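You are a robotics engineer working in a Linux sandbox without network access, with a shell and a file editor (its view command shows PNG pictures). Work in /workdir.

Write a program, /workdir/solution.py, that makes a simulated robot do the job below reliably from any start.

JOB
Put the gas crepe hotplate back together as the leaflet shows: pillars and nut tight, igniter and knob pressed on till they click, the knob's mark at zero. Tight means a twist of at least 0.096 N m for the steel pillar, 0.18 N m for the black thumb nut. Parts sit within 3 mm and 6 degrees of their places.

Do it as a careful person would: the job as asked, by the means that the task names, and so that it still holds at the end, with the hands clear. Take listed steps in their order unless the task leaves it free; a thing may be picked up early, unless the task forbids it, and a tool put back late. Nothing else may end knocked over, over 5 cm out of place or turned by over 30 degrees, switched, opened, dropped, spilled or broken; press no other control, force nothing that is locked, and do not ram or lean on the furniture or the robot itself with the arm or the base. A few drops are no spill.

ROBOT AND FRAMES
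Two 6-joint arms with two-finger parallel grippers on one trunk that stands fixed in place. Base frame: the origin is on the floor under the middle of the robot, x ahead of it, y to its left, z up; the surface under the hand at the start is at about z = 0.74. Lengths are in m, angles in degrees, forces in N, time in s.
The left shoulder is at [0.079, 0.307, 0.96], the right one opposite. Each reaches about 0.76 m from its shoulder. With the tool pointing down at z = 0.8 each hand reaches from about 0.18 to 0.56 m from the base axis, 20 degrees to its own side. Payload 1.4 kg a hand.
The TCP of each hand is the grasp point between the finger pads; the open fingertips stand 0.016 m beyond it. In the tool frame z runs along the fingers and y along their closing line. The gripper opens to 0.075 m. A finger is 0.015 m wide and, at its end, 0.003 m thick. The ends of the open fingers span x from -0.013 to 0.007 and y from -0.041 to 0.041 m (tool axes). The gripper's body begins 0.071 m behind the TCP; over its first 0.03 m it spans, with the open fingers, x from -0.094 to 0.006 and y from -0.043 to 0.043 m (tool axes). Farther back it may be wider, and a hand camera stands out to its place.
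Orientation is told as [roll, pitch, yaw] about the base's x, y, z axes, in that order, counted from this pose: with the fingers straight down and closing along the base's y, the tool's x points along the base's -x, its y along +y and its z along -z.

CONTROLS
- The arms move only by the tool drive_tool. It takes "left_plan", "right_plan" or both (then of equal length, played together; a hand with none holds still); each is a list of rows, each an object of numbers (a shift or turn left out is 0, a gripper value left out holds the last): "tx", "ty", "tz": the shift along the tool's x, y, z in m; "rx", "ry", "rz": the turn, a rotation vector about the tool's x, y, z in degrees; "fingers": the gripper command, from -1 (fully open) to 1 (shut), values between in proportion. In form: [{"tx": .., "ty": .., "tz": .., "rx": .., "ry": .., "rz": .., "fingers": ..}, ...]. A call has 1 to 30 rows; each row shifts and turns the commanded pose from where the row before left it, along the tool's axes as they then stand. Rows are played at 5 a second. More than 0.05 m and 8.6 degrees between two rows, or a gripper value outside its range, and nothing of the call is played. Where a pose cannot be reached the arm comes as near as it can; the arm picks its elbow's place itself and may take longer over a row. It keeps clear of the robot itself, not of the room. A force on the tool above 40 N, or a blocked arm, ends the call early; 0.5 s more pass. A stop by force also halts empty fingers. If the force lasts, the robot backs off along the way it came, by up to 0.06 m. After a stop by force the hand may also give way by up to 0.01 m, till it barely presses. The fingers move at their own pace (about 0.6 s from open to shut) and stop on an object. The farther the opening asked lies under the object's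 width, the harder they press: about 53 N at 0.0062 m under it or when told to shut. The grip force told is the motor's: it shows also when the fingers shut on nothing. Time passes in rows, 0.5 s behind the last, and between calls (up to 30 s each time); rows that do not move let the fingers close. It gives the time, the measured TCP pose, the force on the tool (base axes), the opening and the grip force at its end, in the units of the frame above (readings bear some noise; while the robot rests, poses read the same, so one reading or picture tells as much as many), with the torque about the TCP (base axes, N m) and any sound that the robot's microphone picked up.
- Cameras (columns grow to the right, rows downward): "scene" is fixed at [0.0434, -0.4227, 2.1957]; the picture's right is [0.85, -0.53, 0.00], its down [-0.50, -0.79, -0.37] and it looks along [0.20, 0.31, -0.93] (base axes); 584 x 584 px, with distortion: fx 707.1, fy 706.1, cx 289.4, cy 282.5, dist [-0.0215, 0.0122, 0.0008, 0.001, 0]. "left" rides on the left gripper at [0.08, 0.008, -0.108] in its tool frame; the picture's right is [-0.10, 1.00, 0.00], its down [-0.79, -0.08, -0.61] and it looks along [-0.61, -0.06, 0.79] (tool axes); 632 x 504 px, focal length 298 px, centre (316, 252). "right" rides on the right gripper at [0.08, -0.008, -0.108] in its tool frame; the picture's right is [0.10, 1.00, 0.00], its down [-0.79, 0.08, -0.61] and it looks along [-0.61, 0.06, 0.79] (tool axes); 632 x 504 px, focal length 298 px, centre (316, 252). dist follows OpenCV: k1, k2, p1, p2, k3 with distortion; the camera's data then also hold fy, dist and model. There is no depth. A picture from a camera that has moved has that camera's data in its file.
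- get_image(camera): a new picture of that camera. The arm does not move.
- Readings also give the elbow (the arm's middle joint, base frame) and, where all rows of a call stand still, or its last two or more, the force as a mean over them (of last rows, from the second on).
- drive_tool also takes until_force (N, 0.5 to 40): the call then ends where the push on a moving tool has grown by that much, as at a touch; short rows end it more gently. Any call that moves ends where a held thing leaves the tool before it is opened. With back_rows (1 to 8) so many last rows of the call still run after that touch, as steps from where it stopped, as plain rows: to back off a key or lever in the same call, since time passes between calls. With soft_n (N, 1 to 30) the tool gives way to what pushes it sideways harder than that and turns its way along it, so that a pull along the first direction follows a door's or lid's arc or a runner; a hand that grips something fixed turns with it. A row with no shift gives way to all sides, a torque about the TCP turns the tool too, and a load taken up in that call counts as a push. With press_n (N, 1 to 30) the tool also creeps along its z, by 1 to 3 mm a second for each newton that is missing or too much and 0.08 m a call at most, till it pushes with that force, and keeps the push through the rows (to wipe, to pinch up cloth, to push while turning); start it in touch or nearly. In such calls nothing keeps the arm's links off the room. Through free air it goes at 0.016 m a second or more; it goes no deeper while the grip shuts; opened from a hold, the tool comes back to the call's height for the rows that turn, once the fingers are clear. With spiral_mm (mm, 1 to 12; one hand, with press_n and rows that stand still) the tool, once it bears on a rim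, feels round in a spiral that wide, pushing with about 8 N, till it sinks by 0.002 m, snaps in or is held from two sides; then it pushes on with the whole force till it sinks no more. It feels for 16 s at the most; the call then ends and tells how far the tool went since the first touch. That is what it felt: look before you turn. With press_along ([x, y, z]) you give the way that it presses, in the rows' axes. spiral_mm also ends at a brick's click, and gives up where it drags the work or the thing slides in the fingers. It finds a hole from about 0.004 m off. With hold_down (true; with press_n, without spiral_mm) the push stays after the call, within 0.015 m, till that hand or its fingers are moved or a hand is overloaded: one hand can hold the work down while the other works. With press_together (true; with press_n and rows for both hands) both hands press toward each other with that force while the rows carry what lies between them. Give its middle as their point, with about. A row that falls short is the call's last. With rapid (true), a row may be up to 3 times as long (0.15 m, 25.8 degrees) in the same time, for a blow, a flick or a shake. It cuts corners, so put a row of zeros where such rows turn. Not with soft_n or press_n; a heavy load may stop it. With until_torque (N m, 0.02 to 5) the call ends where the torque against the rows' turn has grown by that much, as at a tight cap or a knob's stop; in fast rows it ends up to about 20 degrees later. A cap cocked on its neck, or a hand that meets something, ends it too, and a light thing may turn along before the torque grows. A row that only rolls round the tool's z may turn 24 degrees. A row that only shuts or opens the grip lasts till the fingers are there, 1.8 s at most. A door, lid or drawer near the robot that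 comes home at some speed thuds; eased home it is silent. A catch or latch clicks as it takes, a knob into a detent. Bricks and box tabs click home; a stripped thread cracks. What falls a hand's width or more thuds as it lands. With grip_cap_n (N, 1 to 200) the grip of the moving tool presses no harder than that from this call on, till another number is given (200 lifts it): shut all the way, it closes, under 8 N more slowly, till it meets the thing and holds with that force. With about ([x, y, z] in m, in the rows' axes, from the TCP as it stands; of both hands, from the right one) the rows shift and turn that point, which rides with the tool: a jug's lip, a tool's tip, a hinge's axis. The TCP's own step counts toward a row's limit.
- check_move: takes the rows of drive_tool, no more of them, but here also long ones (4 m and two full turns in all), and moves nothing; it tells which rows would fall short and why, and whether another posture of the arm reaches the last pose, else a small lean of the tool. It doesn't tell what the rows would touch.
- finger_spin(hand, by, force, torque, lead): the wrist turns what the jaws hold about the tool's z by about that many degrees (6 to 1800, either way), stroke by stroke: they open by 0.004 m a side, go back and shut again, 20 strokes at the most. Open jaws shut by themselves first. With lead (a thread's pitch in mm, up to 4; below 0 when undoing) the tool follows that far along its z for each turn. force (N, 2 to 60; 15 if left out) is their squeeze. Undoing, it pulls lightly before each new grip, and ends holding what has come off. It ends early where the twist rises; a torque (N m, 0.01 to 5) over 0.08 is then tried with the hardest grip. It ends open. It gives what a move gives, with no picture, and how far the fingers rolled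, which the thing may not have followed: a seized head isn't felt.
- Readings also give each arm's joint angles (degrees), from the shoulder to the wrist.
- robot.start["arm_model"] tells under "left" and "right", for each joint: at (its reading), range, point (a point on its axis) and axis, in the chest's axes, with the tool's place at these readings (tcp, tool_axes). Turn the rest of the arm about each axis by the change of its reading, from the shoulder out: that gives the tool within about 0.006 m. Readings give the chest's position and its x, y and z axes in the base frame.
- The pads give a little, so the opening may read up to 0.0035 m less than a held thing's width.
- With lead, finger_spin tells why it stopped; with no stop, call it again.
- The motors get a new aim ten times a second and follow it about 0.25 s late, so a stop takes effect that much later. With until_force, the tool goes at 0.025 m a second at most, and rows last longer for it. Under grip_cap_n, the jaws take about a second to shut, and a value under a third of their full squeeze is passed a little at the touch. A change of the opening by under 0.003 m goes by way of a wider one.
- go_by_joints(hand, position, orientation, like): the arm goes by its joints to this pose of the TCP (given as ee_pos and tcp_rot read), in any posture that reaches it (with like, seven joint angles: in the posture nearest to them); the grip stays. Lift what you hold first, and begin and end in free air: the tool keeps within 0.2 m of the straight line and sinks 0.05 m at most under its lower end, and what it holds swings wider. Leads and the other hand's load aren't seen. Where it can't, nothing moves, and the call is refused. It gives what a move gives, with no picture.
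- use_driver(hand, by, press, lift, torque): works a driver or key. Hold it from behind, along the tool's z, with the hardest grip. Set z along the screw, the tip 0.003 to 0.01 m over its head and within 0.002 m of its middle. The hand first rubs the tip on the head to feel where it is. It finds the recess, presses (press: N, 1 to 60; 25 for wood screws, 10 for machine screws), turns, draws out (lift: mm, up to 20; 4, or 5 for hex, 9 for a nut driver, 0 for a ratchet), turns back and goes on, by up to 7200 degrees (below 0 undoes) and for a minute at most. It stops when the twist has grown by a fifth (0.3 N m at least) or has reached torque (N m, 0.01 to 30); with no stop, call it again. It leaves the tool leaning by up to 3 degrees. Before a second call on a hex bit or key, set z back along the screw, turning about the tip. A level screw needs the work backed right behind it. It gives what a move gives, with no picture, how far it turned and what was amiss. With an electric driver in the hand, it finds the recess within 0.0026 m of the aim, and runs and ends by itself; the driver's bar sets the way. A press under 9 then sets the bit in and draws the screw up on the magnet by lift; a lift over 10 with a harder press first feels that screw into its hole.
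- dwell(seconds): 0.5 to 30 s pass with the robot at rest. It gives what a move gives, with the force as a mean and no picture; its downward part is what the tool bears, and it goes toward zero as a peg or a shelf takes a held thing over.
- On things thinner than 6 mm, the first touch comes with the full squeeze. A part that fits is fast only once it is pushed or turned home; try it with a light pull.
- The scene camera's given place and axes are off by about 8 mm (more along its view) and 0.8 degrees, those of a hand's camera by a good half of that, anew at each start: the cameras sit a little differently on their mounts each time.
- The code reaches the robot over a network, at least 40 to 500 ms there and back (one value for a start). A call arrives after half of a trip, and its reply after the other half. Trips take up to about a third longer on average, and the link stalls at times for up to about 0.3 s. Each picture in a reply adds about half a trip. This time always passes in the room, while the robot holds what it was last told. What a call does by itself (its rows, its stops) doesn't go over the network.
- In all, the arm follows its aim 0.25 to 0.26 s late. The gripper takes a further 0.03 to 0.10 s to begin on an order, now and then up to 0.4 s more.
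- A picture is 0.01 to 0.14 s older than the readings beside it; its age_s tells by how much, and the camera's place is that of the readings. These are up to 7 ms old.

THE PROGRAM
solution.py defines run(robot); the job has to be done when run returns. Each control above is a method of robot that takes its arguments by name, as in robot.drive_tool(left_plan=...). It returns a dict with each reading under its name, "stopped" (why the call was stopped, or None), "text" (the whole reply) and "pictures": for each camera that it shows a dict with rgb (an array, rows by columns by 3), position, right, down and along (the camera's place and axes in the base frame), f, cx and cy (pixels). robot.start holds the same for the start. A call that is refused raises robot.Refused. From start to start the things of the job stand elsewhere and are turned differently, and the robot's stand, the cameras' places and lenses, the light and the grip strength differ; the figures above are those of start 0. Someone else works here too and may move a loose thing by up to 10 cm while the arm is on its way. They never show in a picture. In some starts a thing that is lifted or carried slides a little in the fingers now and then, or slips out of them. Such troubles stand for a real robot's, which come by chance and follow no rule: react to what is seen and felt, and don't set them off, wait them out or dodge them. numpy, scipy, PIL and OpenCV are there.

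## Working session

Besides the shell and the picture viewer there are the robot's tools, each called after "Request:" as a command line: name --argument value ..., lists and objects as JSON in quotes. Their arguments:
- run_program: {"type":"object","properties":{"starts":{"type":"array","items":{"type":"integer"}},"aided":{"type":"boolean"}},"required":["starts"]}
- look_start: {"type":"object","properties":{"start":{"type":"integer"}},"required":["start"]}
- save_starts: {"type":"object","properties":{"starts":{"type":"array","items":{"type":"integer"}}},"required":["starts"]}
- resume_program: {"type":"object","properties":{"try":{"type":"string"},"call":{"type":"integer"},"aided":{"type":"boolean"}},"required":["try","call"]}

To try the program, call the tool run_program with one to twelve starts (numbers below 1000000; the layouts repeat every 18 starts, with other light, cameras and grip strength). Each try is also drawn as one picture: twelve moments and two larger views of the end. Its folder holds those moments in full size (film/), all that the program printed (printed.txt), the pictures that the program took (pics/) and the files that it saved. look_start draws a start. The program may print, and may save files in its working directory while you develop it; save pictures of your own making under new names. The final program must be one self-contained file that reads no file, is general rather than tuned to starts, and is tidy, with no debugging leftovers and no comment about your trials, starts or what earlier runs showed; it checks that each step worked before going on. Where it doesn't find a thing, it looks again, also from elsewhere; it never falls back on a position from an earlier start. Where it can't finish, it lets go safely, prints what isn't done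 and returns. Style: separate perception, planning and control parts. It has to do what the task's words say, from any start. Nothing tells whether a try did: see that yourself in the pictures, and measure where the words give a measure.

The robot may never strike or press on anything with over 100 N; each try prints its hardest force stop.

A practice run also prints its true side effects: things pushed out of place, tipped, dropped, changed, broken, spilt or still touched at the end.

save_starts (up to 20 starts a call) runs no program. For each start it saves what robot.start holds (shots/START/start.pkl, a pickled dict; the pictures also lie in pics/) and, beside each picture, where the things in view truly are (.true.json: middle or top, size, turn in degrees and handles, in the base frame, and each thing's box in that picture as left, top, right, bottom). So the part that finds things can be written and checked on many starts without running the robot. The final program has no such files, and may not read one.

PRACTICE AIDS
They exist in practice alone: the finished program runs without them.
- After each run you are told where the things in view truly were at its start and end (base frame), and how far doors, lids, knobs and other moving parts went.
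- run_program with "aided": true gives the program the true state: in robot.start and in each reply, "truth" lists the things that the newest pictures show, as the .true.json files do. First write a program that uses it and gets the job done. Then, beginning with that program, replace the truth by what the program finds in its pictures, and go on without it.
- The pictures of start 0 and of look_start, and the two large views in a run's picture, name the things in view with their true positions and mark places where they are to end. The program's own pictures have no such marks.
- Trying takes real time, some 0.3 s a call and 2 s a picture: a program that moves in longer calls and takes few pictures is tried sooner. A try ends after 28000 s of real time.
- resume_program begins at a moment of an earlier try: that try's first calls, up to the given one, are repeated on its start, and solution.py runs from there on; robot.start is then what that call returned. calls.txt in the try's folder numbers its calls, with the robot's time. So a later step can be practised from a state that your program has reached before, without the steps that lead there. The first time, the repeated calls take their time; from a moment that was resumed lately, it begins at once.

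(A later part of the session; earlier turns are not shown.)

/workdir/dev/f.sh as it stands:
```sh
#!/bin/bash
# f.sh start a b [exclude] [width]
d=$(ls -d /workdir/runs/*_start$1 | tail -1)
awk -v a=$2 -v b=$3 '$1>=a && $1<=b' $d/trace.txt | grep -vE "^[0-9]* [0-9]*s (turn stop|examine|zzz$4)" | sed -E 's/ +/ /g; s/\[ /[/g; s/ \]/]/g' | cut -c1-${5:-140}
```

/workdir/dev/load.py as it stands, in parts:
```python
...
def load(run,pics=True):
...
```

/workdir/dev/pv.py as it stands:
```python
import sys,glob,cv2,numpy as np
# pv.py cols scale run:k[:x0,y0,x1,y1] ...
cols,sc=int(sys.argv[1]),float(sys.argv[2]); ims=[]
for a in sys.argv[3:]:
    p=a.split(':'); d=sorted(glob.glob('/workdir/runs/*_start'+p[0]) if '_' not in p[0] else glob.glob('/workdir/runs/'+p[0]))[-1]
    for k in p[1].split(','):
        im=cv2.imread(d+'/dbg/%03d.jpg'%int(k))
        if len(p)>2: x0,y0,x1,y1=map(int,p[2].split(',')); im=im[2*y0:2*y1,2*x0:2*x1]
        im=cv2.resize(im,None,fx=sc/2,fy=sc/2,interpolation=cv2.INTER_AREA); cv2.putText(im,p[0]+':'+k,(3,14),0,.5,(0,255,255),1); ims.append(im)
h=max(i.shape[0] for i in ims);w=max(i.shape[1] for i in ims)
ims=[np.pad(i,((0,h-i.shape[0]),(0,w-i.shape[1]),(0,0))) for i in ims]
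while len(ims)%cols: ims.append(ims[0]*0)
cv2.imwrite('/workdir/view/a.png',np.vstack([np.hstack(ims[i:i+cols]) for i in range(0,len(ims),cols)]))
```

Request:
run_program --starts '[200,201,202,203,204,205,206,207,208,209,210,211]' --aided true

```text
start 200: the program ran to its end; ended at 2991 s after 1571 calls; force stops 0; side effects: none; picture: runs/024_start200/film.png
truly, at the start (base frame, m): hotplate body middle [0.642, 0.011, 0.787], turned -89.0 degrees; blue drip shield middle [0.706, -0.22, 0.749], turned -78.0 degrees; copper sleeve middle [0.49, -0.307, 0.75], turned -92.0 degrees; star burner middle [0.547, -0.491, 0.751], turned 41.0 degrees; brass flame cap middle [0.496, -0.186, 0.748], turned 69.0 degrees; brass flame cap middle [0.576, -0.229, 0.748], turned 73.0 degrees; brass flame cap middle [0.429, -0.293, 0.748], turned 174.0 degrees; brass flame cap middle [0.438, -0.039, 0.748], turned 155.0 degrees; brass flame cap middle [0.498, -0.245, 0.748], turned 137.0 degrees; brass flame cap middle [0.556, -0.281, 0.748], turned -26.0 degrees; baking plate middle [0.658, 0.275, 0.762], turned -90.0 degrees; steel pillar middle [0.596, 0.432, 0.774], turned -141.0 degrees; steel pillar middle [0.493, 0.357, 0.774], turned -35.0 degrees; steel pillar middle [0.481, 0.289, 0.786], turned 167.0 degrees; white igniter middle [0.486, 0.245, 0.781], turned 82.0 degrees; black thumb nut middle [0.713, -0.386, 0.748], turned 109.0 degrees
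truly, at the end (base frame, m): hotplate body middle [0.614, 0.029, 0.787], turned -87.0 degrees; blue drip shield middle [0.634, 0.03, 0.789], turned -43.0 degrees; copper sleeve middle [0.634, 0.029, 0.794], turned -112.0 degrees; star burner middle [0.633, 0.029, 0.814], turned 33.0 degrees; brass flame cap middle [0.631, 0.088, 0.824], turned -147.0 degrees; brass flame cap middle [0.581, 0.056, 0.824], turned -155.0 degrees; brass flame cap middle [0.683, 0.061, 0.824], turned 137.0 degrees; baking plate middle [0.632, 0.03, 0.863], turned -91.0 degrees; steel pillar middle [0.589, -0.057, 0.814], turned -100.0 degrees; steel pillar middle [0.581, 0.111, 0.814], turned -82.0 degrees; steel pillar middle [0.73, 0.034, 0.814], turned 143.0 degrees; white igniter middle [0.537, 0.025, 0.81], turned 86.0 degrees; gas knob middle [0.484, 0.022, 0.791], turned -86.0 degrees; peg board middle [0.453, 0.313, 0.75], turned -86.0 degrees
done 2991.2 ['brass flame cap']

start 201: the program ran to its end; ended at 1745 s after 770 calls; force stops 0; side effects: none; picture: runs/024_start201/film.png
truly, at the start (base frame, m): hotplate body middle [0.525, 0.025, 0.787], turned -90.0 degrees; blue drip shield middle [0.602, -0.2, 0.749], turned 12.0 degrees; copper sleeve middle [0.751, -0.057, 0.75], turned 139.0 degrees; star burner middle [0.408, -0.414, 0.751], turned -24.0 degrees; brass flame cap middle [0.373, -0.128, 0.748], turned -80.0 degrees; brass flame cap middle [0.428, -0.174, 0.748], turned -16.0 degrees; brass flame cap middle [0.331, -0.079, 0.748], turned 110.0 degrees; brass flame cap middle [0.326, 0.013, 0.748], turned -114.0 degrees; brass flame cap middle [0.37, -0.272, 0.748], turned 145.0 degrees; brass flame cap middle [0.534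, -0.368, 0.748], turned -129.0 degrees; baking plate middle [0.58, 0.353, 0.762], turned -95.0 degrees; steel pillar middle [0.361, 0.482, 0.774], turned 173.0 degrees; steel pillar middle [0.416, 0.388, 0.774], turned -92.0 degrees; steel pillar middle [0.31, 0.365, 0.774], turned -78.0 degrees; white igniter middle [0.314, 0.269, 0.748], turned -86.0 degrees; black thumb nut middle [0.74, -0.237, 0.748], turned 23.0 degrees
truly, at the end (base frame, m): hotplate body middle [0.525, 0.025, 0.787], turned -90.0 degrees; blue drip shield middle [0.545, 0.026, 0.789], turned 32.0 degrees; copper sleeve middle [0.545, 0.025, 0.794], turned 143.0 degrees; star burner middle [0.545, 0.025, 0.814], turned -30.0 degrees; baking plate middle [0.546, 0.027, 0.863], turned -89.0 degrees; steel pillar middle [0.642, 0.026, 0.814], turned -106.0 degrees; steel pillar middle [0.496, 0.109, 0.814], turned -10.0 degrees; white igniter middle [0.448, 0.025, 0.81], turned 133.0 degrees; gas knob middle [0.395, 0.025, 0.791], turned -90.0 degrees; peg board middle [0.371, 0.36, 0.75], turned -89.0 degrees
done 1744.8 []

start 202: the program ran to its end; ended at 1943 s after 804 calls; force stops 0; side effects: none; picture: runs/024_start202/film.png
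truly, at the start (base frame, m): hotplate body middle [0.475, -0.025, 0.787], turned -90.0 degrees; blue drip shield middle [0.545, -0.26, 0.749], turned -90.0 degrees; copper sleeve middle [0.642, -0.504, 0.75], turned -8.0 degrees; star burner middle [0.393, -0.474, 0.751], turned -117.0 degrees; brass flame cap middle [0.394, -0.348, 0.748], turned -107.0 degrees; brass flame cap middle [0.263, 0.042, 0.748], turned 84.0 degrees; brass flame cap middle [0.375, -0.197, 0.748], turned 2.0 degrees; brass flame cap middle [0.755, -0.172, 0.748], turned -24.0 degrees; brass flame cap middle [0.684, -0.074, 0.748], turned 76.0 degrees; brass flame cap middle [0.331, -0.272, 0.748], turned 27.0 degrees; baking plate middle [0.514, 0.296, 0.762], turned -81.0 degrees; steel pillar middle [0.32, 0.436, 0.774], turned -28.0 degrees; steel pillar middle [0.319, 0.337, 0.786], turned -8.0 degrees; steel pillar middle [0.274, 0.304, 0.774], turned -73.0 degrees; white igniter middle [0.321, 0.175, 0.769], turned 75.0 degrees; black thumb nut middle [0.607, -0.404, 0.748], turned -17.0 degrees
truly, at the end (base frame, m): hotplate body middle [0.475, -0.025, 0.787], turned -90.0 degrees; blue drip shield middle [0.495, -0.024, 0.789], turned -70.0 degrees; copper sleeve middle [0.495, -0.024, 0.794], turned 44.0 degrees; star burner middle [0.495, -0.025, 0.814], turned 30.0 degrees; brass flame cap middle [0.495, -0.084, 0.824], turned 147.0 degrees; baking plate middle [0.495, -0.023, 0.863], turned -90.0 degrees; steel pillar middle [0.446, -0.109, 0.814], turned 48.0 degrees; steel pillar middle [0.446, 0.059, 0.814], turned -8.0 degrees; steel pillar middle [0.592, -0.025, 0.814], turned -175.0 degrees; white igniter middle [0.398, -0.025, 0.81], turned 75.0 degrees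; gas knob middle [0.345, -0.025, 0.792], turned -91.0 degrees; peg board middle [0.327, 0.304, 0.75], turned -93.0 degrees
done 1943.2 []

start 203: the program ran to its end; ended at 2466 s after 1150 calls; force stops 0; side effects: gg knob on the floor; picture: runs/024_start203/film.png
truly, at the start (base frame, m): hotplate body middle [0.385, 0.135, 0.787], turned -91.0 degrees; blue drip shield middle [0.472, -0.145, 0.749], turned -91.0 degrees; copper sleeve middle [0.258, -0.132, 0.75], turned -68.0 degrees; star burner middle [0.3, -0.245, 0.751], turned -78.0 degrees; brass flame cap middle [0.174, 0.287, 0.748], turned 87.0 degrees; brass flame cap middle [0.317, -0.052, 0.748], turned -103.0 degrees; brass flame cap middle [0.231, -0.07, 0.748], turned 90.0 degrees; brass flame cap middle [0.587, -0.026, 0.748], turned 171.0 degrees; brass flame cap middle [0.627, -0.28, 0.748], turned -103.0 degrees; baking plate middle [0.415, 0.465, 0.762], turned -92.0 degrees; steel pillar middle [0.163, 0.553, 0.774], turned 150.0 degrees; steel pillar middle [0.181, 0.476, 0.774], turned 82.0 degrees; steel pillar middle [0.264, 0.452, 0.774], turned -4.0 degrees; white igniter middle [0.19, 0.339, 0.769], turned -179.0 degrees; black thumb nut middle [0.451, -0.293, 0.748], turned -99.0 degrees; gas knob middle [0.266, 0.299, 0.751], turned 176.0 degrees
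truly, at the end (base frame, m): hotplate body middle [0.384, 0.135, 0.787], turned -91.0 degrees; blue drip shield middle [0.404, 0.134, 0.789], turned 58.0 degrees; star burner middle [0.404, 0.134, 0.814], turned -151.0 degrees; baking plate middle [0.405, 0.136, 0.863], turned -91.0 degrees; steel pillar middle [0.501, 0.134, 0.814], turned 33.0 degrees; white igniter middle [0.307, 0.136, 0.81], turned 161.0 degrees; peg board middle [0.222, 0.46, 0.75], turned -90.0 degrees; rolled jam pancake middle [0.34, -0.7, 0.752], turned -95.0 degrees; caramel pot middle [0.24, -0.715, 0.749], turned -90.0 degrees; rolled ham galette middle [0.44, -0.7, 0.752], turned -82.0 degrees
done 2465.8 ['gas knob']

start 204: the program ran to its end; ended at 1758 s after 708 calls; force stops 0; side effects: none; picture: runs/024_start204/film.png
truly, at the start (base frame, m): hotplate body middle [0.443, 0.188, 0.787], turned -93.0 degrees; blue drip shield middle [0.482, -0.044, 0.749], turned -84.0 degrees; copper sleeve middle [0.597, -0.216, 0.75], turned -170.0 degrees; star burner middle [0.286, -0.23, 0.751], turned 35.0 degrees; brass flame cap middle [0.218, 0.135, 0.748], turned 1.0 degrees; brass flame cap middle [0.228, 0.027, 0.748], turned -139.0 degrees; brass flame cap middle [0.309, -0.072, 0.748], turned 134.0 degrees; brass flame cap middle [0.639, 0.028, 0.748], turned -88.0 degrees; brass flame cap middle [0.433, -0.276, 0.748], turned 95.0 degrees; brass flame cap middle [0.427, -0.22, 0.748], turned -71.0 degrees; baking plate middle [0.474, 0.492, 0.762], turned -82.0 degrees; steel pillar middle [0.225, 0.583, 0.774], turned 99.0 degrees; steel pillar middle [0.286, 0.555, 0.786], turned -172.0 degrees; steel pillar middle [0.211, 0.502, 0.774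], turned -167.0 degrees; white igniter middle [0.292, 0.468, 0.781], turned -13.0 degrees; black thumb nut middle [0.693, -0.038, 0.748], turned 38.0 degrees
truly, at the end (base frame, m): hotplate body middle [0.443, 0.188, 0.787], turned -92.0 degrees; blue drip shield middle [0.463, 0.187, 0.789], turned -16.0 degrees; star burner middle [0.464, 0.187, 0.814], turned 147.0 degrees; baking plate middle [0.464, 0.188, 0.863], turned -93.0 degrees; steel pillar middle [0.411, 0.105, 0.814], turned 101.0 degrees; steel pillar middle [0.418, 0.273, 0.814], turned -168.0 degrees; white igniter middle [0.366, 0.191, 0.81], turned -16.0 degrees; gas knob middle [0.313, 0.194, 0.791], turned -92.0 degrees; peg board middle [0.286, 0.503, 0.75], turned -85.0 degrees; caramel pot middle [0.29, -0.665, 0.749], turned -90.0 degrees; rolled jam pancake middle [0.39, -0.65, 0.752], turned -95.0 degrees; rolled ham galette middle [0.49, -0.65, 0.752], turned -82.0 degrees
done 1758.1 []

start 205: the program ran to its end; ended at 1928 s after 714 calls; force stops 0; side effects: none; picture: runs/024_start205/film.png
truly, at the start (base frame, m): hotplate body middle [0.425, 0.075, 0.787], turned -90.0 degrees; blue drip shield middle [0.419, -0.191, 0.749], turned -89.0 degrees; copper sleeve middle [0.449, -0.358, 0.75], turned -39.0 degrees; star burner middle [0.317, -0.372, 0.751], turned 15.0 degrees; brass flame cap middle [0.271, -0.093, 0.748], turned -56.0 degrees; brass flame cap middle [0.225, 0.043, 0.748], turned -20.0 degrees; brass flame cap middle [0.305, -0.216, 0.748], turned 144.0 degrees; brass flame cap middle [0.643, -0.268, 0.748], turned 160.0 degrees; brass flame cap middle [0.556, -0.103, 0.748], turned -58.0 degrees; brass flame cap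 middle [0.616, 0.1, 0.748], turned -173.0 degrees; baking plate middle [0.478, 0.351, 0.762], turned -83.0 degrees; steel pillar middle [0.401, 0.528, 0.774], turned 43.0 degrees; steel pillar middle [0.292, 0.488, 0.774], turned -78.0 degrees; steel pillar middle [0.264, 0.346, 0.786], turned 102.0 degrees; white igniter middle [0.226, 0.294, 0.748], turned 102.0 degrees; black thumb nut middle [0.678, -0.14, 0.748], turned -60.0 degrees
truly, at the end (base frame, m): hotplate body middle [0.425, 0.076, 0.787], turned -90.0 degrees; blue drip shield middle [0.446, 0.076, 0.789], turned -70.0 degrees; copper sleeve middle [0.445, 0.075, 0.794], turned 122.0 degrees; star burner middle [0.445, 0.075, 0.814], turned -30.0 degrees; brass flame cap middle [0.446, 0.134, 0.824], turned 100.0 degrees; brass flame cap middle [0.395, 0.105, 0.824], turned 84.0 degrees; baking plate middle [0.446, 0.077, 0.863], turned -90.0 degrees; steel pillar middle [0.397, -0.008, 0.814], turned 70.0 degrees; steel pillar middle [0.396, 0.16, 0.814], turned -72.0 degrees; steel pillar middle [0.542, 0.076, 0.814], turned 15.0 degrees; white igniter middle [0.348, 0.075, 0.81], turned -76.0 degrees; gas knob middle [0.295, 0.075, 0.791], turned -90.0 degrees; peg board middle [0.269, 0.393, 0.75], turned -80.0 degrees; caramel pot middle [0.29, -0.765, 0.749], turned -90.0 degrees; rolled jam pancake middle [0.39, -0.75, 0.752], turned -95.0 degrees; rolled ham galette middle [0.49, -0.75, 0.752], turned -82.0 degrees
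done 1928.2 []

start 206: the program ran to its end; ended at 3465 s after 1596 calls; force stops 0; side effects: none; picture: runs/024_start206/film.png
truly, at the start (base frame, m): hotplate body middle [0.57, 0.017, 0.787], turned -90.0 degrees; blue drip shield middle [0.755, -0.221, 0.749], turned 93.0 degrees; copper sleeve middle [0.605, -0.274, 0.75], turned 89.0 degrees; star burner middle [0.489, -0.383, 0.751], turned 66.0 degrees; brass flame cap middle [0.392, -0.147, 0.748], turned 163.0 degrees; brass flame cap middle [0.441, -0.259, 0.748], turned 47.0 degrees; brass flame cap middle [0.615, -0.192, 0.748], turned 168.0 degrees; brass flame cap middle [0.678, -0.432, 0.748], turned 78.0 degrees; brass flame cap middle [0.511, -0.244, 0.748], turned 27.0 degrees; brass flame cap middle [0.412, -0.203, 0.748], turned -8.0 degrees; baking plate middle [0.609, 0.314, 0.762], turned -93.0 degrees; steel pillar middle [0.416, 0.481, 0.749], turned 167.0 degrees; steel pillar middle [0.407, 0.371, 0.786], turned -95.0 degrees; steel pillar middle [0.465, 0.324, 0.755], turned -69.0 degrees; white igniter middle [0.405, 0.254, 0.781], turned -133.0 degrees; black thumb nut middle [0.465, -0.15, 0.748], turned -157.0 degrees
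truly, at the end (base frame, m): hotplate body middle [0.57, 0.018, 0.787], turned -90.0 degrees; blue drip shield middle [0.591, 0.017, 0.798], turned 99.0 degrees; copper sleeve middle [0.6, -0.271, 0.75], turned 89.0 degrees; star burner middle [0.489, -0.383, 0.751], turned 66.0 degrees; brass flame cap middle [0.392, -0.147, 0.748], turned 163.0 degrees; brass flame cap middle [0.441, -0.259, 0.748], turned 47.0 degrees; brass flame cap middle [0.615, -0.192, 0.748], turned 168.0 degrees; brass flame cap middle [0.678, -0.432, 0.748], turned 78.0 degrees; brass flame cap middle [0.511, -0.244, 0.748], turned 27.0 degrees; brass flame cap middle [0.412, -0.203, 0.748], turned -8.0 degrees; baking plate middle [0.609, 0.314, 0.762], turned -93.0 degrees; steel pillar middle [0.541, 0.102, 0.814], turned 141.0 degrees; steel pillar middle [0.687, 0.018, 0.814], turned -127.0 degrees; steel pillar middle [0.569, 0.114, 0.809], turned 24.0 degrees; white igniter middle [0.493, 0.018, 0.81], turned -130.0 degrees; black thumb nut middle [0.465, -0.15, 0.748], turned -157.0 degrees
FAIL 3464.2 Setback('dev stop')

start 207: the program ran to its end; ended at 1993 s after 748 calls; force stops 0; side effects: none; picture: runs/024_start207/film.png
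truly, at the start (base frame, m): hotplate body middle [0.475, -0.025, 0.787], turned -90.0 degrees; blue drip shield middle [0.642, -0.287, 0.749], turned 4.0 degrees; copper sleeve middle [0.563, -0.424, 0.75], turned 151.0 degrees; star burner middle [0.402, -0.435, 0.751], turned -173.0 degrees; brass flame cap middle [0.287, -0.208, 0.748], turned -138.0 degrees; brass flame cap middle [0.467, -0.289, 0.748], turned 159.0 degrees; brass flame cap middle [0.365, -0.272, 0.748], turned -22.0 degrees; brass flame cap middle [0.519, -0.234, 0.748], turned -150.0 degrees; brass flame cap middle [0.268, -0.069, 0.748], turned -59.0 degrees; brass flame cap middle [0.437, -0.215, 0.748], turned -78.0 degrees; baking plate middle [0.538, 0.24, 0.762], turned -87.0 degrees; steel pillar middle [0.371, 0.366, 0.774], turned 105.0 degrees; steel pillar middle [0.413, 0.278, 0.757], turned -87.0 degrees; steel pillar middle [0.337, 0.244, 0.786], turned 26.0 degrees; white igniter middle [0.279, 0.264, 0.769], turned -6.0 degrees; black thumb nut middle [0.648, -0.542, 0.748], turned -19.0 degrees
truly, at the end (base frame, m): hotplate body middle [0.475, -0.025, 0.787], turned -90.0 degrees; blue drip shield middle [0.495, -0.025, 0.789], turned 34.0 degrees; star burner middle [0.495, -0.025, 0.814], turned -30.0 degrees; baking plate middle [0.495, -0.024, 0.863], turned -89.0 degrees; steel pillar middle [0.446, 0.059, 0.814], turned 132.0 degrees; steel pillar middle [0.446, -0.109, 0.814], turned -71.0 degrees; steel pillar middle [0.592, -0.025, 0.814], turned 2.0 degrees; white igniter middle [0.398, -0.025, 0.81], turned -6.0 degrees; gas knob middle [0.345, -0.025, 0.791], turned -88.0 degrees; peg board middle [0.348, 0.253, 0.75], turned -93.0 degrees
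done 1992.6 []

start 208: the program ran to its end; ended at 1516 s after 666 calls; force stops 0; side effects: none; picture: runs/024_start208/film.png
truly, at the start (base frame, m): hotplate body middle [0.48, 0.049, 0.787], turned -91.0 degrees; blue drip shield middle [0.535, -0.179, 0.749], turned -85.0 degrees; copper sleeve middle [0.675, -0.26, 0.75], turned 80.0 degrees; star burner middle [0.343, -0.444, 0.751], turned -102.0 degrees; brass flame cap middle [0.341, -0.138, 0.748], turned 153.0 degrees; brass flame cap middle [0.318, -0.257, 0.748], turned -19.0 degrees; brass flame cap middle [0.411, -0.212, 0.748], turned 26.0 degrees; brass flame cap middle [0.653, -0.132, 0.748], turned 5.0 degrees; brass flame cap middle [0.52, -0.439, 0.748], turned 55.0 degrees; brass flame cap middle [0.712, -0.37, 0.748], turned -29.0 degrees; baking plate middle [0.505, 0.335, 0.762], turned -84.0 degrees; steel pillar middle [0.267, 0.41, 0.774], turned -132.0 degrees; steel pillar middle [0.322, 0.385, 0.786], turned -90.0 degrees; steel pillar middle [0.267, 0.344, 0.774], turned -84.0 degrees; white igniter middle [0.291, 0.181, 0.769], turned 60.0 degrees; black thumb nut middle [0.384, -0.305, 0.748], turned -152.0 degrees
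truly, at the end (base frame, m): hotplate body middle [0.48, 0.049, 0.787], turned -91.0 degrees; blue drip shield middle [0.501, 0.049, 0.789], turned -35.0 degrees; copper sleeve middle [0.501, 0.049, 0.794], turned 78.0 degrees; star burner middle [0.501, 0.049, 0.814], turned -91.0 degrees; brass flame cap middle [0.5, -0.011, 0.824], turned -99.0 degrees; brass flame cap middle [0.449, 0.02, 0.824], turned 134.0 degrees; baking plate middle [0.501, 0.05, 0.863], turned -91.0 degrees; steel pillar middle [0.451, -0.035, 0.814], turned -63.0 degrees; steel pillar middle [0.452, 0.133, 0.814], turned -90.0 degrees; steel pillar middle [0.597, 0.048, 0.814], turned -166.0 degrees; white igniter middle [0.403, 0.05, 0.81], turned 60.0 degrees; gas knob middle [0.35, 0.05, 0.791], turned -90.0 degrees; peg board middle [0.322, 0.36, 0.75], turned -90.0 degrees
done 1516.0 []

start 209: the program ran to its end; ended at 1742 s after 738 calls; force stops 0; side effects: none; picture: runs/024_start209/film.png
truly, at the start (base frame, m): hotplate body middle [0.442, 0.067, 0.787], turned -92.0 degrees; blue drip shield middle [0.589, -0.176, 0.749], turned 2.0 degrees; copper sleeve middle [0.394, -0.134, 0.75], turned -105.0 degrees; star burner middle [0.356, -0.339, 0.751], turned 167.0 degrees; brass flame cap middle [0.251, -0.097, 0.748], turned 57.0 degrees; brass flame cap middle [0.466, -0.122, 0.748], turned 22.0 degrees; brass flame cap middle [0.321, -0.102, 0.748], turned 155.0 degrees; brass flame cap middle [0.385, -0.193, 0.748], turned 67.0 degrees; brass flame cap middle [0.554, -0.343, 0.748], turned 109.0 degrees; brass flame cap middle [0.287, -0.22, 0.748], turned -161.0 degrees; baking plate middle [0.47, 0.343, 0.762], turned 94.0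 degrees; steel pillar middle [0.215, 0.452, 0.774], turned -102.0 degrees; steel pillar middle [0.292, 0.419, 0.786], turned -72.0 degrees; steel pillar middle [0.278, 0.377, 0.786], turned -90.0 degrees; white igniter middle [0.302, 0.25, 0.769], turned 144.0 degrees; black thumb nut middle [0.718, -0.164, 0.748], turned 4.0 degrees
truly, at the end (base frame, m): hotplate body middle [0.442, 0.067, 0.787], turned -92.0 degrees; blue drip shield middle [0.462, 0.066, 0.789], turned 70.0 degrees; copper sleeve middle [0.462, 0.067, 0.794], turned 115.0 degrees; star burner middle [0.462, 0.066, 0.814], turned 148.0 degrees; brass flame cap middle [0.464, 0.125, 0.824], turned 176.0 degrees; brass flame cap middle [0.412, 0.097, 0.824], turned -33.0 degrees; baking plate middle [0.462, 0.067, 0.863], turned 89.0 degrees; steel pillar middle [0.411, -0.016, 0.814], turned -82.0 degrees; steel pillar middle [0.416, 0.152, 0.814], turned -83.0 degrees; steel pillar middle [0.559, 0.064, 0.814], turned 138.0 degrees; white igniter middle [0.365, 0.07, 0.81], turned 143.0 degrees; gas knob middle [0.312, 0.071, 0.791], turned -91.0 degrees; peg board middle [0.279, 0.402, 0.75], turned -90.0 degrees; caramel pot middle [0.29, -0.765, 0.749], turned -90.0 degrees; rolled jam pancake middle [0.39, -0.75, 0.752], turned -95.0 degrees; rolled ham galette middle [0.49, -0.75, 0.752], turned -82.0 degrees
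done 1741.7 []

start 210: the program ran to its end; ended at 2877 s after 1260 calls; force stops 0; side effects: gg crown2 on the floor; picture: runs/024_start210/film.png
truly, at the start (base frame, m): hotplate body middle [0.441, 0.178, 0.787], turned -91.0 degrees; blue drip shield middle [0.642, -0.205, 0.749], turned -63.0 degrees; copper sleeve middle [0.437, 0.003, 0.75], turned 117.0 degrees; star burner middle [0.303, -0.18, 0.751], turned 0.0 degrees; brass flame cap middle [0.342, -0.01, 0.748], turned -99.0 degrees; brass flame cap middle [0.235, 0.195, 0.748], turned 177.0 degrees; brass flame cap middle [0.242, -0.072, 0.748], turned -24.0 degrees; brass flame cap middle [0.294, 0.018, 0.748], turned -96.0 degrees; brass flame cap middle [0.309, -0.077, 0.748], turned 151.0 degrees; brass flame cap middle [0.714, 0.065, 0.748], turned 117.0 degrees; baking plate middle [0.436, 0.492, 0.762], turned -90.0 degrees; steel pillar middle [0.329, 0.646, 0.774], turned 112.0 degrees; steel pillar middle [0.211, 0.561, 0.774], turned 106.0 degrees; steel pillar middle [0.269, 0.492, 0.786], turned -88.0 degrees; white igniter middle [0.283, 0.429, 0.781], turned 115.0 degrees; black thumb nut middle [0.48, -0.273, 0.748], turned 174.0 degrees
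truly, at the end (base frame, m): hotplate body middle [0.441, 0.178, 0.787], turned -90.0 degrees; blue drip shield middle [0.461, 0.179, 0.789], turned -59.0 degrees; star burner middle [0.462, 0.178, 0.814], turned 89.0 degrees; baking plate middle [0.461, 0.178, 0.863], turned -91.0 degrees; steel pillar middle [0.412, 0.094, 0.814], turned 103.0 degrees; steel pillar middle [0.414, 0.262, 0.814], turned 110.0 degrees; white igniter middle [0.364, 0.179, 0.81], turned 115.0 degrees; gas knob middle [0.311, 0.179, 0.791], turned -90.0 degrees; peg board middle [0.269, 0.517, 0.75], turned -88.0 degrees; caramel pot middle [0.29, -0.665, 0.749], turned -90.0 degrees; rolled jam pancake middle [0.39, -0.65, 0.752], turned -95.0 degrees; rolled ham galette middle [0.49, -0.65, 0.752], turned -82.0 degrees; brown takeaway box inner wall middle [0.41, -0.798, 0.741], turned to -0.0 degrees (shut 90.0, open 0.0)
truly, parts that move: brown takeaway box inner wall turns from 90 (shut) to 0 (open) degrees: -0 at the start, -0 to -0 on the way, -0 at the end
done 2876.6 ['brass flame cap']

start 211: the program ran to its end; ended at 982 s after 416 calls; force stops 0; side effects: none; picture: runs/024_start211/film.png
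truly, at the start (base frame, m): hotplate body middle [0.532, -0.088, 0.787], turned -89.0 degrees; blue drip shield middle [0.61, -0.331, 0.749], turned -86.0 degrees; copper sleeve middle [0.466, -0.254, 0.75], turned 33.0 degrees; star burner middle [0.68, -0.549, 0.751], turned -112.0 degrees; brass flame cap middle [0.327, -0.043, 0.748], turned 86.0 degrees; brass flame cap middle [0.341, -0.309, 0.748], turned -78.0 degrees; brass flame cap middle [0.419, -0.321, 0.748], turned -76.0 degrees; brass flame cap middle [0.417, -0.498, 0.748], turned 127.0 degrees; brass flame cap middle [0.494, -0.351, 0.748], turned -91.0 degrees; brass flame cap middle [0.311, -0.116, 0.748], turned -147.0 degrees; baking plate middle [0.581, 0.198, 0.762], turned -95.0 degrees; steel pillar middle [0.429, 0.381, 0.774], turned -40.0 degrees; steel pillar middle [0.356, 0.247, 0.786], turned -94.0 degrees; steel pillar middle [0.4, 0.205, 0.774], turned -165.0 degrees; white igniter middle [0.41, 0.127, 0.769], turned 167.0 degrees; black thumb nut middle [0.78, -0.16, 0.748], turned -25.0 degrees
truly, at the end (base frame, m): hotplate body middle [0.531, -0.088, 0.787], turned -89.0 degrees; blue drip shield middle [0.61, -0.331, 0.749], turned -86.0 degrees; copper sleeve middle [0.466, -0.254, 0.75], turned 33.0 degrees; star burner middle [0.68, -0.549, 0.751], turned -112.0 degrees; brass flame cap middle [0.327, -0.043, 0.748], turned 86.0 degrees; brass flame cap middle [0.341, -0.309, 0.748], turned -78.0 degrees; brass flame cap middle [0.419, -0.321, 0.748], turned -76.0 degrees; brass flame cap middle [0.417, -0.498, 0.748], turned 127.0 degrees; brass flame cap middle [0.494, -0.351, 0.748], turned -91.0 degrees; brass flame cap middle [0.311, -0.116, 0.748], turned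 -147.0 degrees; baking plate middle [0.581, 0.198, 0.762], turned -95.0 degrees; steel pillar middle [0.505, -0.172, 0.814], turned -33.0 degrees; steel pillar middle [0.501, -0.004, 0.814], turned -4.0 degrees; steel pillar middle [0.648, -0.085, 0.814], turned 151.0 degrees; white igniter middle [0.454, -0.09, 0.811], turned 140.0 degrees; black thumb nut middle [0.78, -0.16, 0.748], turned -25.0 degrees
FAIL 981.5 Setback('dev stop')
```

```bash
cd /workdir/dev; sed -n '1,12p;100,112p;300,312p' /tmp/mon.txt; for s in 200 201 202 203 204 205 206 207 208 209 210 211; do echo "--- $s"; ./f.sh $s 0 9999 '|zzz' 130 | grep -E "!!|FLIP|turn burner|drag cost|Trace|Error" | head -24; done
```

```text
12:19:02
0.56 0.78 0.42 2/132 3039
%CPU   RSS CMD
 0.6 13052 /process_api --firecracker-init --addr 0.0.0.0:2024 --max-ws-buffer-size 32768 --block-lo
Mem:            3984         326        3513          13         370        3658
12:20:02
0.20 0.63 0.39 2/125 3049
%CPU   RSS CMD
 0.6 13056 /process_api --firecracker-init --addr 0.0.0.0:2024 --max-ws-buffer-size 32768 --block-lo
Mem:            3984         320        3565          13         324        3664
Mem:            3984        3051         838          13         326         933
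12:36:03
0.04 0.58 0.88 2/184 3291
%CPU   RSS CMD
Mem:            3984        3064         856          13         296         920
12:37:03
0.06 0.48 0.82 2/185 3300
%CPU   RSS CMD
Mem:            3984        2765        1157          13         299        1219
13:09:03
0.13 0.17 0.23 2/182 3574
%CPU   RSS CMD
Mem:            3984        2766        1168          13         287        1217
13:10:03
0.28 0.21 0.24 1/182 3582
%CPU   RSS CMD
Mem:            3984        2846        1077          13         298        1138
--- 200
209 412s !! the left arm stopped: stopped in row 8 (left hand): the held thing left the tool; the commanded pose is now the measur
684 1520s == turn burner left [5.3 13.8 0. 0. 0. -14.4] 1.5033609953493026 
856 1843s !! not seen 
856 1843s !! a brass flame cap is not where it was 
901 1914s !! a brass flame cap is not where it was 
1058 2179s !! no brass flame cap is within reach 
1149 2319s !! no brass flame cap is within reach 
1238 2457s !! no brass flame cap is within reach 
1327 2594s !! no brass flame cap is within reach 
1418 2731s !! no brass flame cap is within reach 
1507 2866s !! no brass flame cap is within reach 
1507 2866s !! GIVE UP 
--- 201
338 806s == copper sleeve right False drag cost 12.7 lean 65/65 [755.3 -56.3 740.5] [716. -94.7 740.5] 
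535 1301s !! a black thumb nut is not where it was 
--- 202
76 152s == FLIP brass flame cap right 6.693877551020407 [400. -327.9 755.1] 
105 220s == FLIP brass flame cap right 3.3469387755102034 [540. -520. 758.1] 
108 228s !! flip a brass flame cap is not where it was 
463 1204s !! the right arm stopped: stopped in row 19 (right hand): the held thing left the tool; the commanded pose is now the me
745 1823s !! the baking plate sits askew 
--- 203
482 1194s !! the left arm stopped: stopped in row 8 (left hand): the held thing left the tool; the commanded pose is now the measu
608 1429s !! a gas knob is not where it was 
732 1660s !! a gas knob is not to be found 
837 1860s !! a gas knob is not to be found 
940 2059s !! a gas knob is not to be found 
1043 2258s !! a gas knob is not to be found 
1146 2455s !! a gas knob is not to be found 
1146 2455s !! GIVE UP 
--- 204
--- 205
87 202s == FLIP gas knob left inf [489. 580. 758.6] 
623 1712s !! the left arm stopped: stopped in row 1 (left hand): the held thing left the tool; the commanded pose is now the measu
--- 206
211 505s !! a steel pillar is not where it was 
225 530s !! not seen 
225 530s !! a steel pillar is not where it was 
431 964s !! no steel pillar is within reach 
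526 1115s !! no steel pillar is within reach 
702 1452s !! a steel pillar is not to be found 
803 1672s !! a steel pillar is not to be found 
904 1890s !! a steel pillar is not to be found 
1009 2099s !! no steel pillar is within reach 
1009 2099s !! GIVE UP 
1131 2386s !! a blue drip shield does not go on 
1237 2632s !! a blue drip shield does not go on 
1350 2896s !! a blue drip shield does not go on 
1455 3146s !! a blue drip shield does not go on 
1544 3352s !! a blue drip shield does not go on 
1596 3464s !! not seen 
1596 3464s !! a blue drip shield is not where it was 
1596 3464s !! GIVE UP 
1596 3464s Traceback (most recent call last):
--- 207
77 168s == FLIP black thumb nut right 7.105258169031917 [416. -566.9 753.8] 
99 219s == FLIP black thumb nut right 3.3484820974200016 [540. -520. 756.3] 
109 241s !! flip a black thumb nut is not where it was 
--- 208
--- 209
68 121s == FLIP brass flame cap right 6.654693877551019 [480. -292.1 755.3] 
90 174s == FLIP brass flame cap right 3.3469387755102034 [480. -440. 758.4] 
98 195s !! flip the fingers do not get round a brass flame cap 
349 866s !! a star burner is not where it was 
--- 210
280 752s !! a copper sleeve is not where it was 
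511 1328s == brass flame cap left False drag cost 11.9 lean 57/57 [725.4 65. 740.5] [697.1 75. 740.5] 
539 1388s == brass flame cap left False drag cost 10.4 lean 48/48 [702.1 73.6 740.6] [673.8 83.5 740.6] 
646 1616s !! the left arm stopped: stopped in row 10 (left hand): the held thing left the tool; the commanded pose is now the meas
768 1870s !! a brass flame cap is not to be found 
869 2078s !! a brass flame cap is not to be found 
974 2288s !! a brass flame cap is not to be found 
1075 2496s !! a brass flame cap is not to be found 
1178 2704s !! a brass flame cap is not to be found 
1178 2704s !! GIVE UP 
--- 211
125 246s !! the fingers do not get round a steel pillar 
350 876s !! a white igniter does not click home 
386 951s !! the right arm stopped: row 2 (row 2: joint 4 at its end (1 is at the shoulder); short by 0.006 m and 3.0 degrees) 
387 952s !! the right arm stopped: row 1 (row 1: joint 4 at its end (1 is at the shoulder); short by 0.018 m and 0.0 degrees) 
388 953s !! the right arm stopped: row 1 (row 1: joint 4 at its end (1 is at the shoulder); short by 0.018 m and 0.0 degrees) 
389 954s !! the right arm stopped: row 1 (row 1: joint 4 at its end (1 is at the shoulder); short by 0.018 m and 0.0 degrees) 
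390 955s !! the right arm stopped: row 1 (row 1: joint 4 at its end (1 is at the shoulder); short by 0.017 m and 0.0 degrees) 
390 955s !! GIVE UP 
391 956s !! recover Short('the right arm stopped: row 1 (row 1: joint 4 at its end (1 is at the shoulder); short by 0.016 m and 0.
392 958s !! look the right arm stopped: row 1 (row 1: joint 4 at its end (1 is at the shoulder); short by 0.019 m and 0.0 degrees)
395 961s !! look the right arm stopped: row 1 (row 1: joint 4 at its end (1 is at the shoulder); short by 0.01 m and 0.0 degrees) 
398 963s !! look the right arm stopped: row 1 (row 1: joint 4 at its end (1 is at the shoulder); short by 0.012 m and 0.0 degrees)
401 967s !! the right arm stopped: row 1 (row 1: joint 4 at its end (1 is at the shoulder); short by 0.014 m and 0.0 degrees) 
404 970s !! the right arm stopped: row 2 (row 2: joint 4 at its end (1 is at the shoulder); short by 0.011 m and 1.0 degrees) 
407 973s !! the right arm stopped: row 1 (row 1: joint 4 at its end (1 is at the shoulder); short by 0.003 m and 0.0 degrees) 
410 976s !! the right arm stopped: row 2 (row 2: joint 4 at its end (1 is at the shoulder); short by 0.012 m and 1.0 degrees) 
413 979s !! the right arm stopped: row 1 (row 1: joint 4 at its end (1 is at the shoulder); short by 0.003 m and 0.0 degrees) 
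416 982s !! the right arm stopped: row 2 (row 2: joint 4 at its end (1 is at the shoulder); short by 0.012 m and 1.0 degrees) 
416 982s !! GIVE UP 
416 982s Traceback (most recent call last):
```

```bash
cd /workdir/dev; ./f.sh 211 296 392 '|dab|pressed|watch|centre' 170 | cut -c1-200 | head -70
```

```text
297 727s stroke 400 False 0 0.01 [-0.2 -0.2 -3.8 -0.2 0.5 0.2] 17.1 41.1 z42 
299 743s stroke 600 False 0 -0.02 [-0.6 0.4 -3. -0.2 0.6 0.7] 16.7 41.8 z41 
301 756s stroke 800 False 0 0.12 [-1.5 0.3 -4.7 -0.2 0.7 0.] 17.0 41.9 z41 
303 772s stroke 1000 False 0 0.01 [-0.3 -0.1 -3.3 -0.2 0.6 0.6] 17.1 40.0 z40 
305 784s stroke 1072 True 0 -0.08 [1. -0.7 -4.7 -0.2 0.2 -1.] 16.6 49.7 z40 
307 789s stroke 1080 True 0 -0.12 [0.8 -1.2 -3.6 0.2 0.4 2.1] 17.2 50.4 z40 
311 794s check True 0.77/67 [0.4 -0.2 -0.3 -0.1 -0.2 -0.] tru [0.2 -0.9 -0.3] T0 Y-33 z40 #27
311 794s == white igniter right True cost 1.6 lean 20/20 [402.2 128.3 740.4] 
316 808s down [-0.4 -0.8 -1.1 -0.1 0.2 0.] q [52. 63.7 49.9 45.6 96.3 32.2] 
318 810s grip 15.0 29.3 
319 810s in hand 0.45|0.72/33 [5.4 0.5 -0.1 0.7 -7.4 0.3] SLID apart 4.9 rise -0.1 #31
320 812s lifted [-0.9 -2.5 -8.7 -0.6 0.5 -0.1] [0.3, 0.7, -1.9] 
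322 817s in hand 0.72|0.72/34 [-0.1 0. 0.2 0.1 -0.4 -0.1] apart 0.0 rise 0.2 #32
322 817s sight True drift [0.7 1.1 -0.4 -0.2 -0.1 -0.] part [-0.8 -0.2 35.8 -0.3 -0.3 -0.1] tru [2.5 0.2 -4.7] T6 Y147 z79 
324 820s in hand 0.59|0.62/23 [-0.2 -0. 0.1 -0.1 0.1 0.1] apart 0.9 rise 0.1 #33
324 820s sight True drift [1. 0.7 -0.2 -0.1 -0.1 -0.1] part [-0. -0.8 20.2 -0.1 0.1 0.] tru [1.6 -0.6 -4.3] T7 Y147 z64 
325 824s over [-0.1 -0.2 16.2 0. 0.1 -0.] q [28. 37.6 84.4 43.2 92.7 27.8] 
326 825s lower 7.2 [1.2 0.2 8.8 0. -0. -0.] 
327 827s lower -0.2 [1.6 -0.3 7.5 0.2 -0.2 -0.2] 
328 829s bear [1. -0.4 7.4 0. -0.1 -0.1] 
330 834s pressed [-0.3 -0.6 7.4 -0.2 -0. -0.] 
332 838s pressed [0. 0.4 7.5 0.1 -0.2 -0.1] 
334 843s pressed [-2.1 0.2 7.2 0. -0.2 -0.1] 
336 848s pressed [1. 0.5 7.1 0.1 0.1 -0.2] 
338 852s pressed [-1.1 0.9 7.3 0. 0.1 -0.1] 
341 859s lower -4.4 [2.1 -0.1 -1.9 0.1 -0.6 -0.4] 
342 861s lower -10.9 [2.4 -0.8 -3.9 0.2 -0.5 -0.1] 
343 862s bear [2. -0.7 -3.9 0. -0.3 -0.1] 
343 862s pressed [3.9 0.3 -3.9 0. -0.3 -0.1] 
344 864s press 4 [4.2 -1.1 -4.4 0.1 -0.5 -0.2] 
345 866s press 6 [3.4 -0.3 -5.3 0. -0.7 -0.4] 
346 868s press 9 [2.1 -1.5 -6.5 -0.2 -0.4 -0.2] 
347 869s press 12 [2.3 -1.4 -6.9 -0.3 -0.3 -0.1] 
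348 871s press 15 [1.7 -1.4 -8.1 -0.4 -0.1 -0.3] 
349 872s press 19 [0.9 -2. -9.1 -0.8 -0.1 -0.2] 
350 876s !! a white igniter does not click home 
353 884s in hand 0.75|0.75/34 [0.2 0.1 0.1 0.1 -0.3 -0.] apart 0.0 rise 0.1 #34
355 887s in hand 0.77|0.77/34 [0.1 0. -0. 0.1 -0.1 -0.] apart 0.0 rise -0.0 #35
358 895s over [1.9 -0.3 6.2 -0.1 -0.3 0.] q [-21.2 44.4 84.8 36.4 80.3 -39.1] 
359 897s lower -2.8 [0.8 -0.7 -1.1 -0.2 0.1 -0.1] 
360 899s lower -10.1 [0.8 0.2 -4.7 -0.1 -0.1 -0.] 
361 901s bear [0.1 0. -4.9 -0.2 0.1 0.1] 
370 916s body 3 3 [541.9 -90.8 743.2] 1.4997493484272582 
370 916s == white igniter right True cost 1.8 lean 10/10 [480. -460. 742.3] 
378 938s down [0.4 -0.1 0.8 -0.2 0. -0.1] q [-15.3 64.2 52.2 67.2 94.8 -43.2] 
380 939s grip 14.5 29.2 
381 939s in hand 0.88|0.88/29 [-0.7 0.4 -0.1 0.1 0.3 -0.] apart 0.0 rise -0.1 #39
382 941s lifted [-0.1 0.3 -4.6 -0. 0.2 0.] [-5.6, 2.2, -1.2] 
385 949s in hand 0.80|0.80/29 [-0.1 -0.1 -0.1 -0.1 0.1 -0.] apart 0.0 rise -0.1 #40
385 949s sight True drift [-3.4 -1.1 -1.7 -0.1 -0.5 -0.1] part [37.1 15.6 29.5 3.4 -8.7 -0.2] tru [1.1 -0.4 0.6] T10 Y136 z67 
386 951s !! the right arm stopped: row 2 (row 2: joint 4 at its end (1 is at the shoulder); short by 0.006 m and 3.0 degrees) 
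387 952s !! the right arm stopped: row 1 (row 1: joint 4 at its end (1 is at the shoulder); short by 0.018 m and 0.0 degrees) 
388 953s !! the right arm stopped: row 1 (row 1: joint 4 at its end (1 is at the shoulder); short by 0.018 m and 0.0 degrees) 
389 954s !! the right arm stopped: row 1 (row 1: joint 4 at its end (1 is at the shoulder); short by 0.018 m and 0.0 degrees) 
390 955s !! the right arm stopped: row 1 (row 1: joint 4 at its end (1 is at the shoulder); short by 0.017 m and 0.0 degrees) 
390 955s !! GIVE UP 
391 956s !! recover Short('the right arm stopped: row 1 (row 1: joint 4 at its end (1 is at the shoulder); short by 0.016 m and 0.0 degrees)') 
392 958s !! look the right arm stopped: row 1 (row 1: joint 4 at its end (1 is at the shoulder); short by 0.019 m and 0.0 degrees) [0.5 -0.3 1.] 
```

```bash
cd /workdir/dev; cat > z35.py <<'EOF'
import sys; from load import load
import numpy as np
# z35.py start name-substring : print moves of things by truth
L=load('024_start'+sys.argv[1],pics=False); last={}
for n,name,kw,r,t in L:
    for th in r.get('truth',[]) or []:
        if sys.argv[2] in th['name']:
            c=np.round(np.array(th['centre'])*1000); key=th['name']
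            if not any(np.abs(c-o).max()<4 for o in last.setdefault(key,[])[-8:]):
                last[key].append(c); print(n,'%.0fs'%r.get('time_s',0),key,c,th['tilt'])
EOF
python3 z35.py 203 knob; ./f.sh 203 0 620 '|zzz' 130 | grep -E "== |!!|search" | tail -22
```

```text
0 0s gas knob [266. 299. 751.] 0
476 1186s gas knob [265. 295. 751.] 0
479 1190s gas knob [262. 288. 751.] 0
481 1192s gas knob [274. 286. 774.] 1
482 1194s gas knob [-14. 285.  28.] 8
483 1195s gas knob [ -6. 268.  11.] 0
71 135s == steel pillar left True cost 0.0 lean 0/0 [262.2 448.9 740.6] 
119 289s == steel pillar left True cost 0.2 lean 10/10 [179.2 473.7 740.6] 
164 437s == steel pillar left True cost 0.0 lean 0/0 [160.5 550.4 740.6] 
208 579s == white igniter left True cost 2.4 lean 20/20 [187.4 336.5 740.6] 
230 617s == blue drip shield left True cost 1.1 lean 8/8 [466.3 -148.1 740.6] 
274 698s == copper sleeve left True cost 0.5 lean 0/0 [251.2 -133.9 740.6] 
306 753s == star burner right True cost 1.5 lean 30/30 [292.2 -247.4 740.6] 
336 808s == black thumb nut right True cost 1.1 lean 20/20 [444. -296.2 740.6] 
396 1030s == brass flame cap left True cost 0.0 lean 0/0 [311.3 -55.1 740.6] 
420 1074s == brass flame cap right True cost 1.6 lean 30/30 [582.9 -30. 740.6] 
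444 1119s == brass flame cap left True cost 0.7 lean 20/20 [225.1 -72.7 740.6] 
470 1172s == brass flame cap left True cost 2.7 lean 38/38 [171. 286.4 740.6] 
482 1194s !! the left arm stopped: stopped in row 8 (left hand): the held thing left the tool; the commanded pose is now the measu
491 1208s search brass flame cap 3 [195.5 280.6 740.6] 0.0 tru [0.6 1.7 -0.1] T0 Y88 z0 
499 1220s == brass flame cap left True cost 1.5 lean 30/30 [195.3 279.7 741.1] 
521 1258s == brass flame cap right True cost 1.9 lean 30/30 [181.2 -246.2 740.6] 
547 1307s == brass flame cap right True cost 0.8 lean 20/20 [623. -284.9 740.6] 
572 1355s == baking plate left True cost 0.9 lean 18/18 [414.1 461.2 740.6] 
606 1421s == gas knob left True cost 31.5 lean 0/0 [263. 296.6 740.6] 
608 1429s !! a gas knob is not where it was 
```

```bash
cd /workdir/dev; ./f.sh 203 470 483 '|zzz' 170; k=$(./f.sh 203 470 483 '|zzz' 250 | grep -o '#[0-9]*' | tr -d '#' | head -4 | tr '\n' ','); python3 pv.py 2 0.8 203:${k%,}; ./f.sh 185 0 1100 '|zzz' 150 | grep -E "== |!!|search" | tail -12
```

```text
470 1172s check True 0.91/54 [0.2 0.5 -0.4 0. 0. 0.] tru [0.7 -0.4 -1.] T0 Y129 z76 #84
470 1172s == brass flame cap left True cost 2.7 lean 38/38 [171. 286.4 740.6] 
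472 1177s watch 0.95/52 [-1. -0.7 -0.9 -0. 0.1 0.] tru [0. 1.9 -1.] T0 Y87 z0 #85
474 1180s watch 0.95/52 [0.1 -0.5 -0.4 -0. 0. 0.] tru [0.1 1.4 -1.4] T0 Y87 z0 #86
477 1188s down [-0.9 -0.7 -2.4 -0.2 0. 0.1] q [4.5 42.4 128.8 46.3 89.2 -1.3] 
478 1188s centre 0.79/44 [-0.1 0.1 -0.8 -0. -0. 0.] #87
479 1190s grip 26.0 32.6 
480 1190s in hand 0.87|0.87/27 [0.3 0.2 -0.1 -0. 0. 0.] apart 0.0 rise -0.1 #88
481 1192s lifted [11.5 -0.8 -7.9 -0.8 -0.8 -0.2] [0.5, 0.4, -1.0] 
482 1194s !! the left arm stopped: stopped in row 8 (left hand): the held thing left the tool; the commanded pose is now the measured one 
753 1945s == brass flame cap right True cost 0.8 lean 20/20 [623.8 -284.7 739.6] 
779 2011s == baking plate left True cost 0.9 lean 18/18 [412.8 461.4 739.6] 
835 2118s !! the baking plate sits askew 
835 2118s == baking plate left True cost 0.9 lean 18/18 [398.2 130. 841.7] 
900 2244s !! the baking plate sits askew 
900 2244s == baking plate left True cost 0.9 lean 18/18 [398.2 130.1 841.6] 
958 2354s !! the baking plate sits askew 
958 2354s == baking plate left True cost 0.9 lean 18/18 [398. 130. 841.1] 
1023 2483s !! the baking plate sits askew 
1023 2483s !! GIVE UP 
1026 2490s == gas knob left False cost 3.3 lean 0/0 [260.1 297. 739.6] [300. -80. 739.6] 
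1032 2506s !! a gas knob is not where it was 
```

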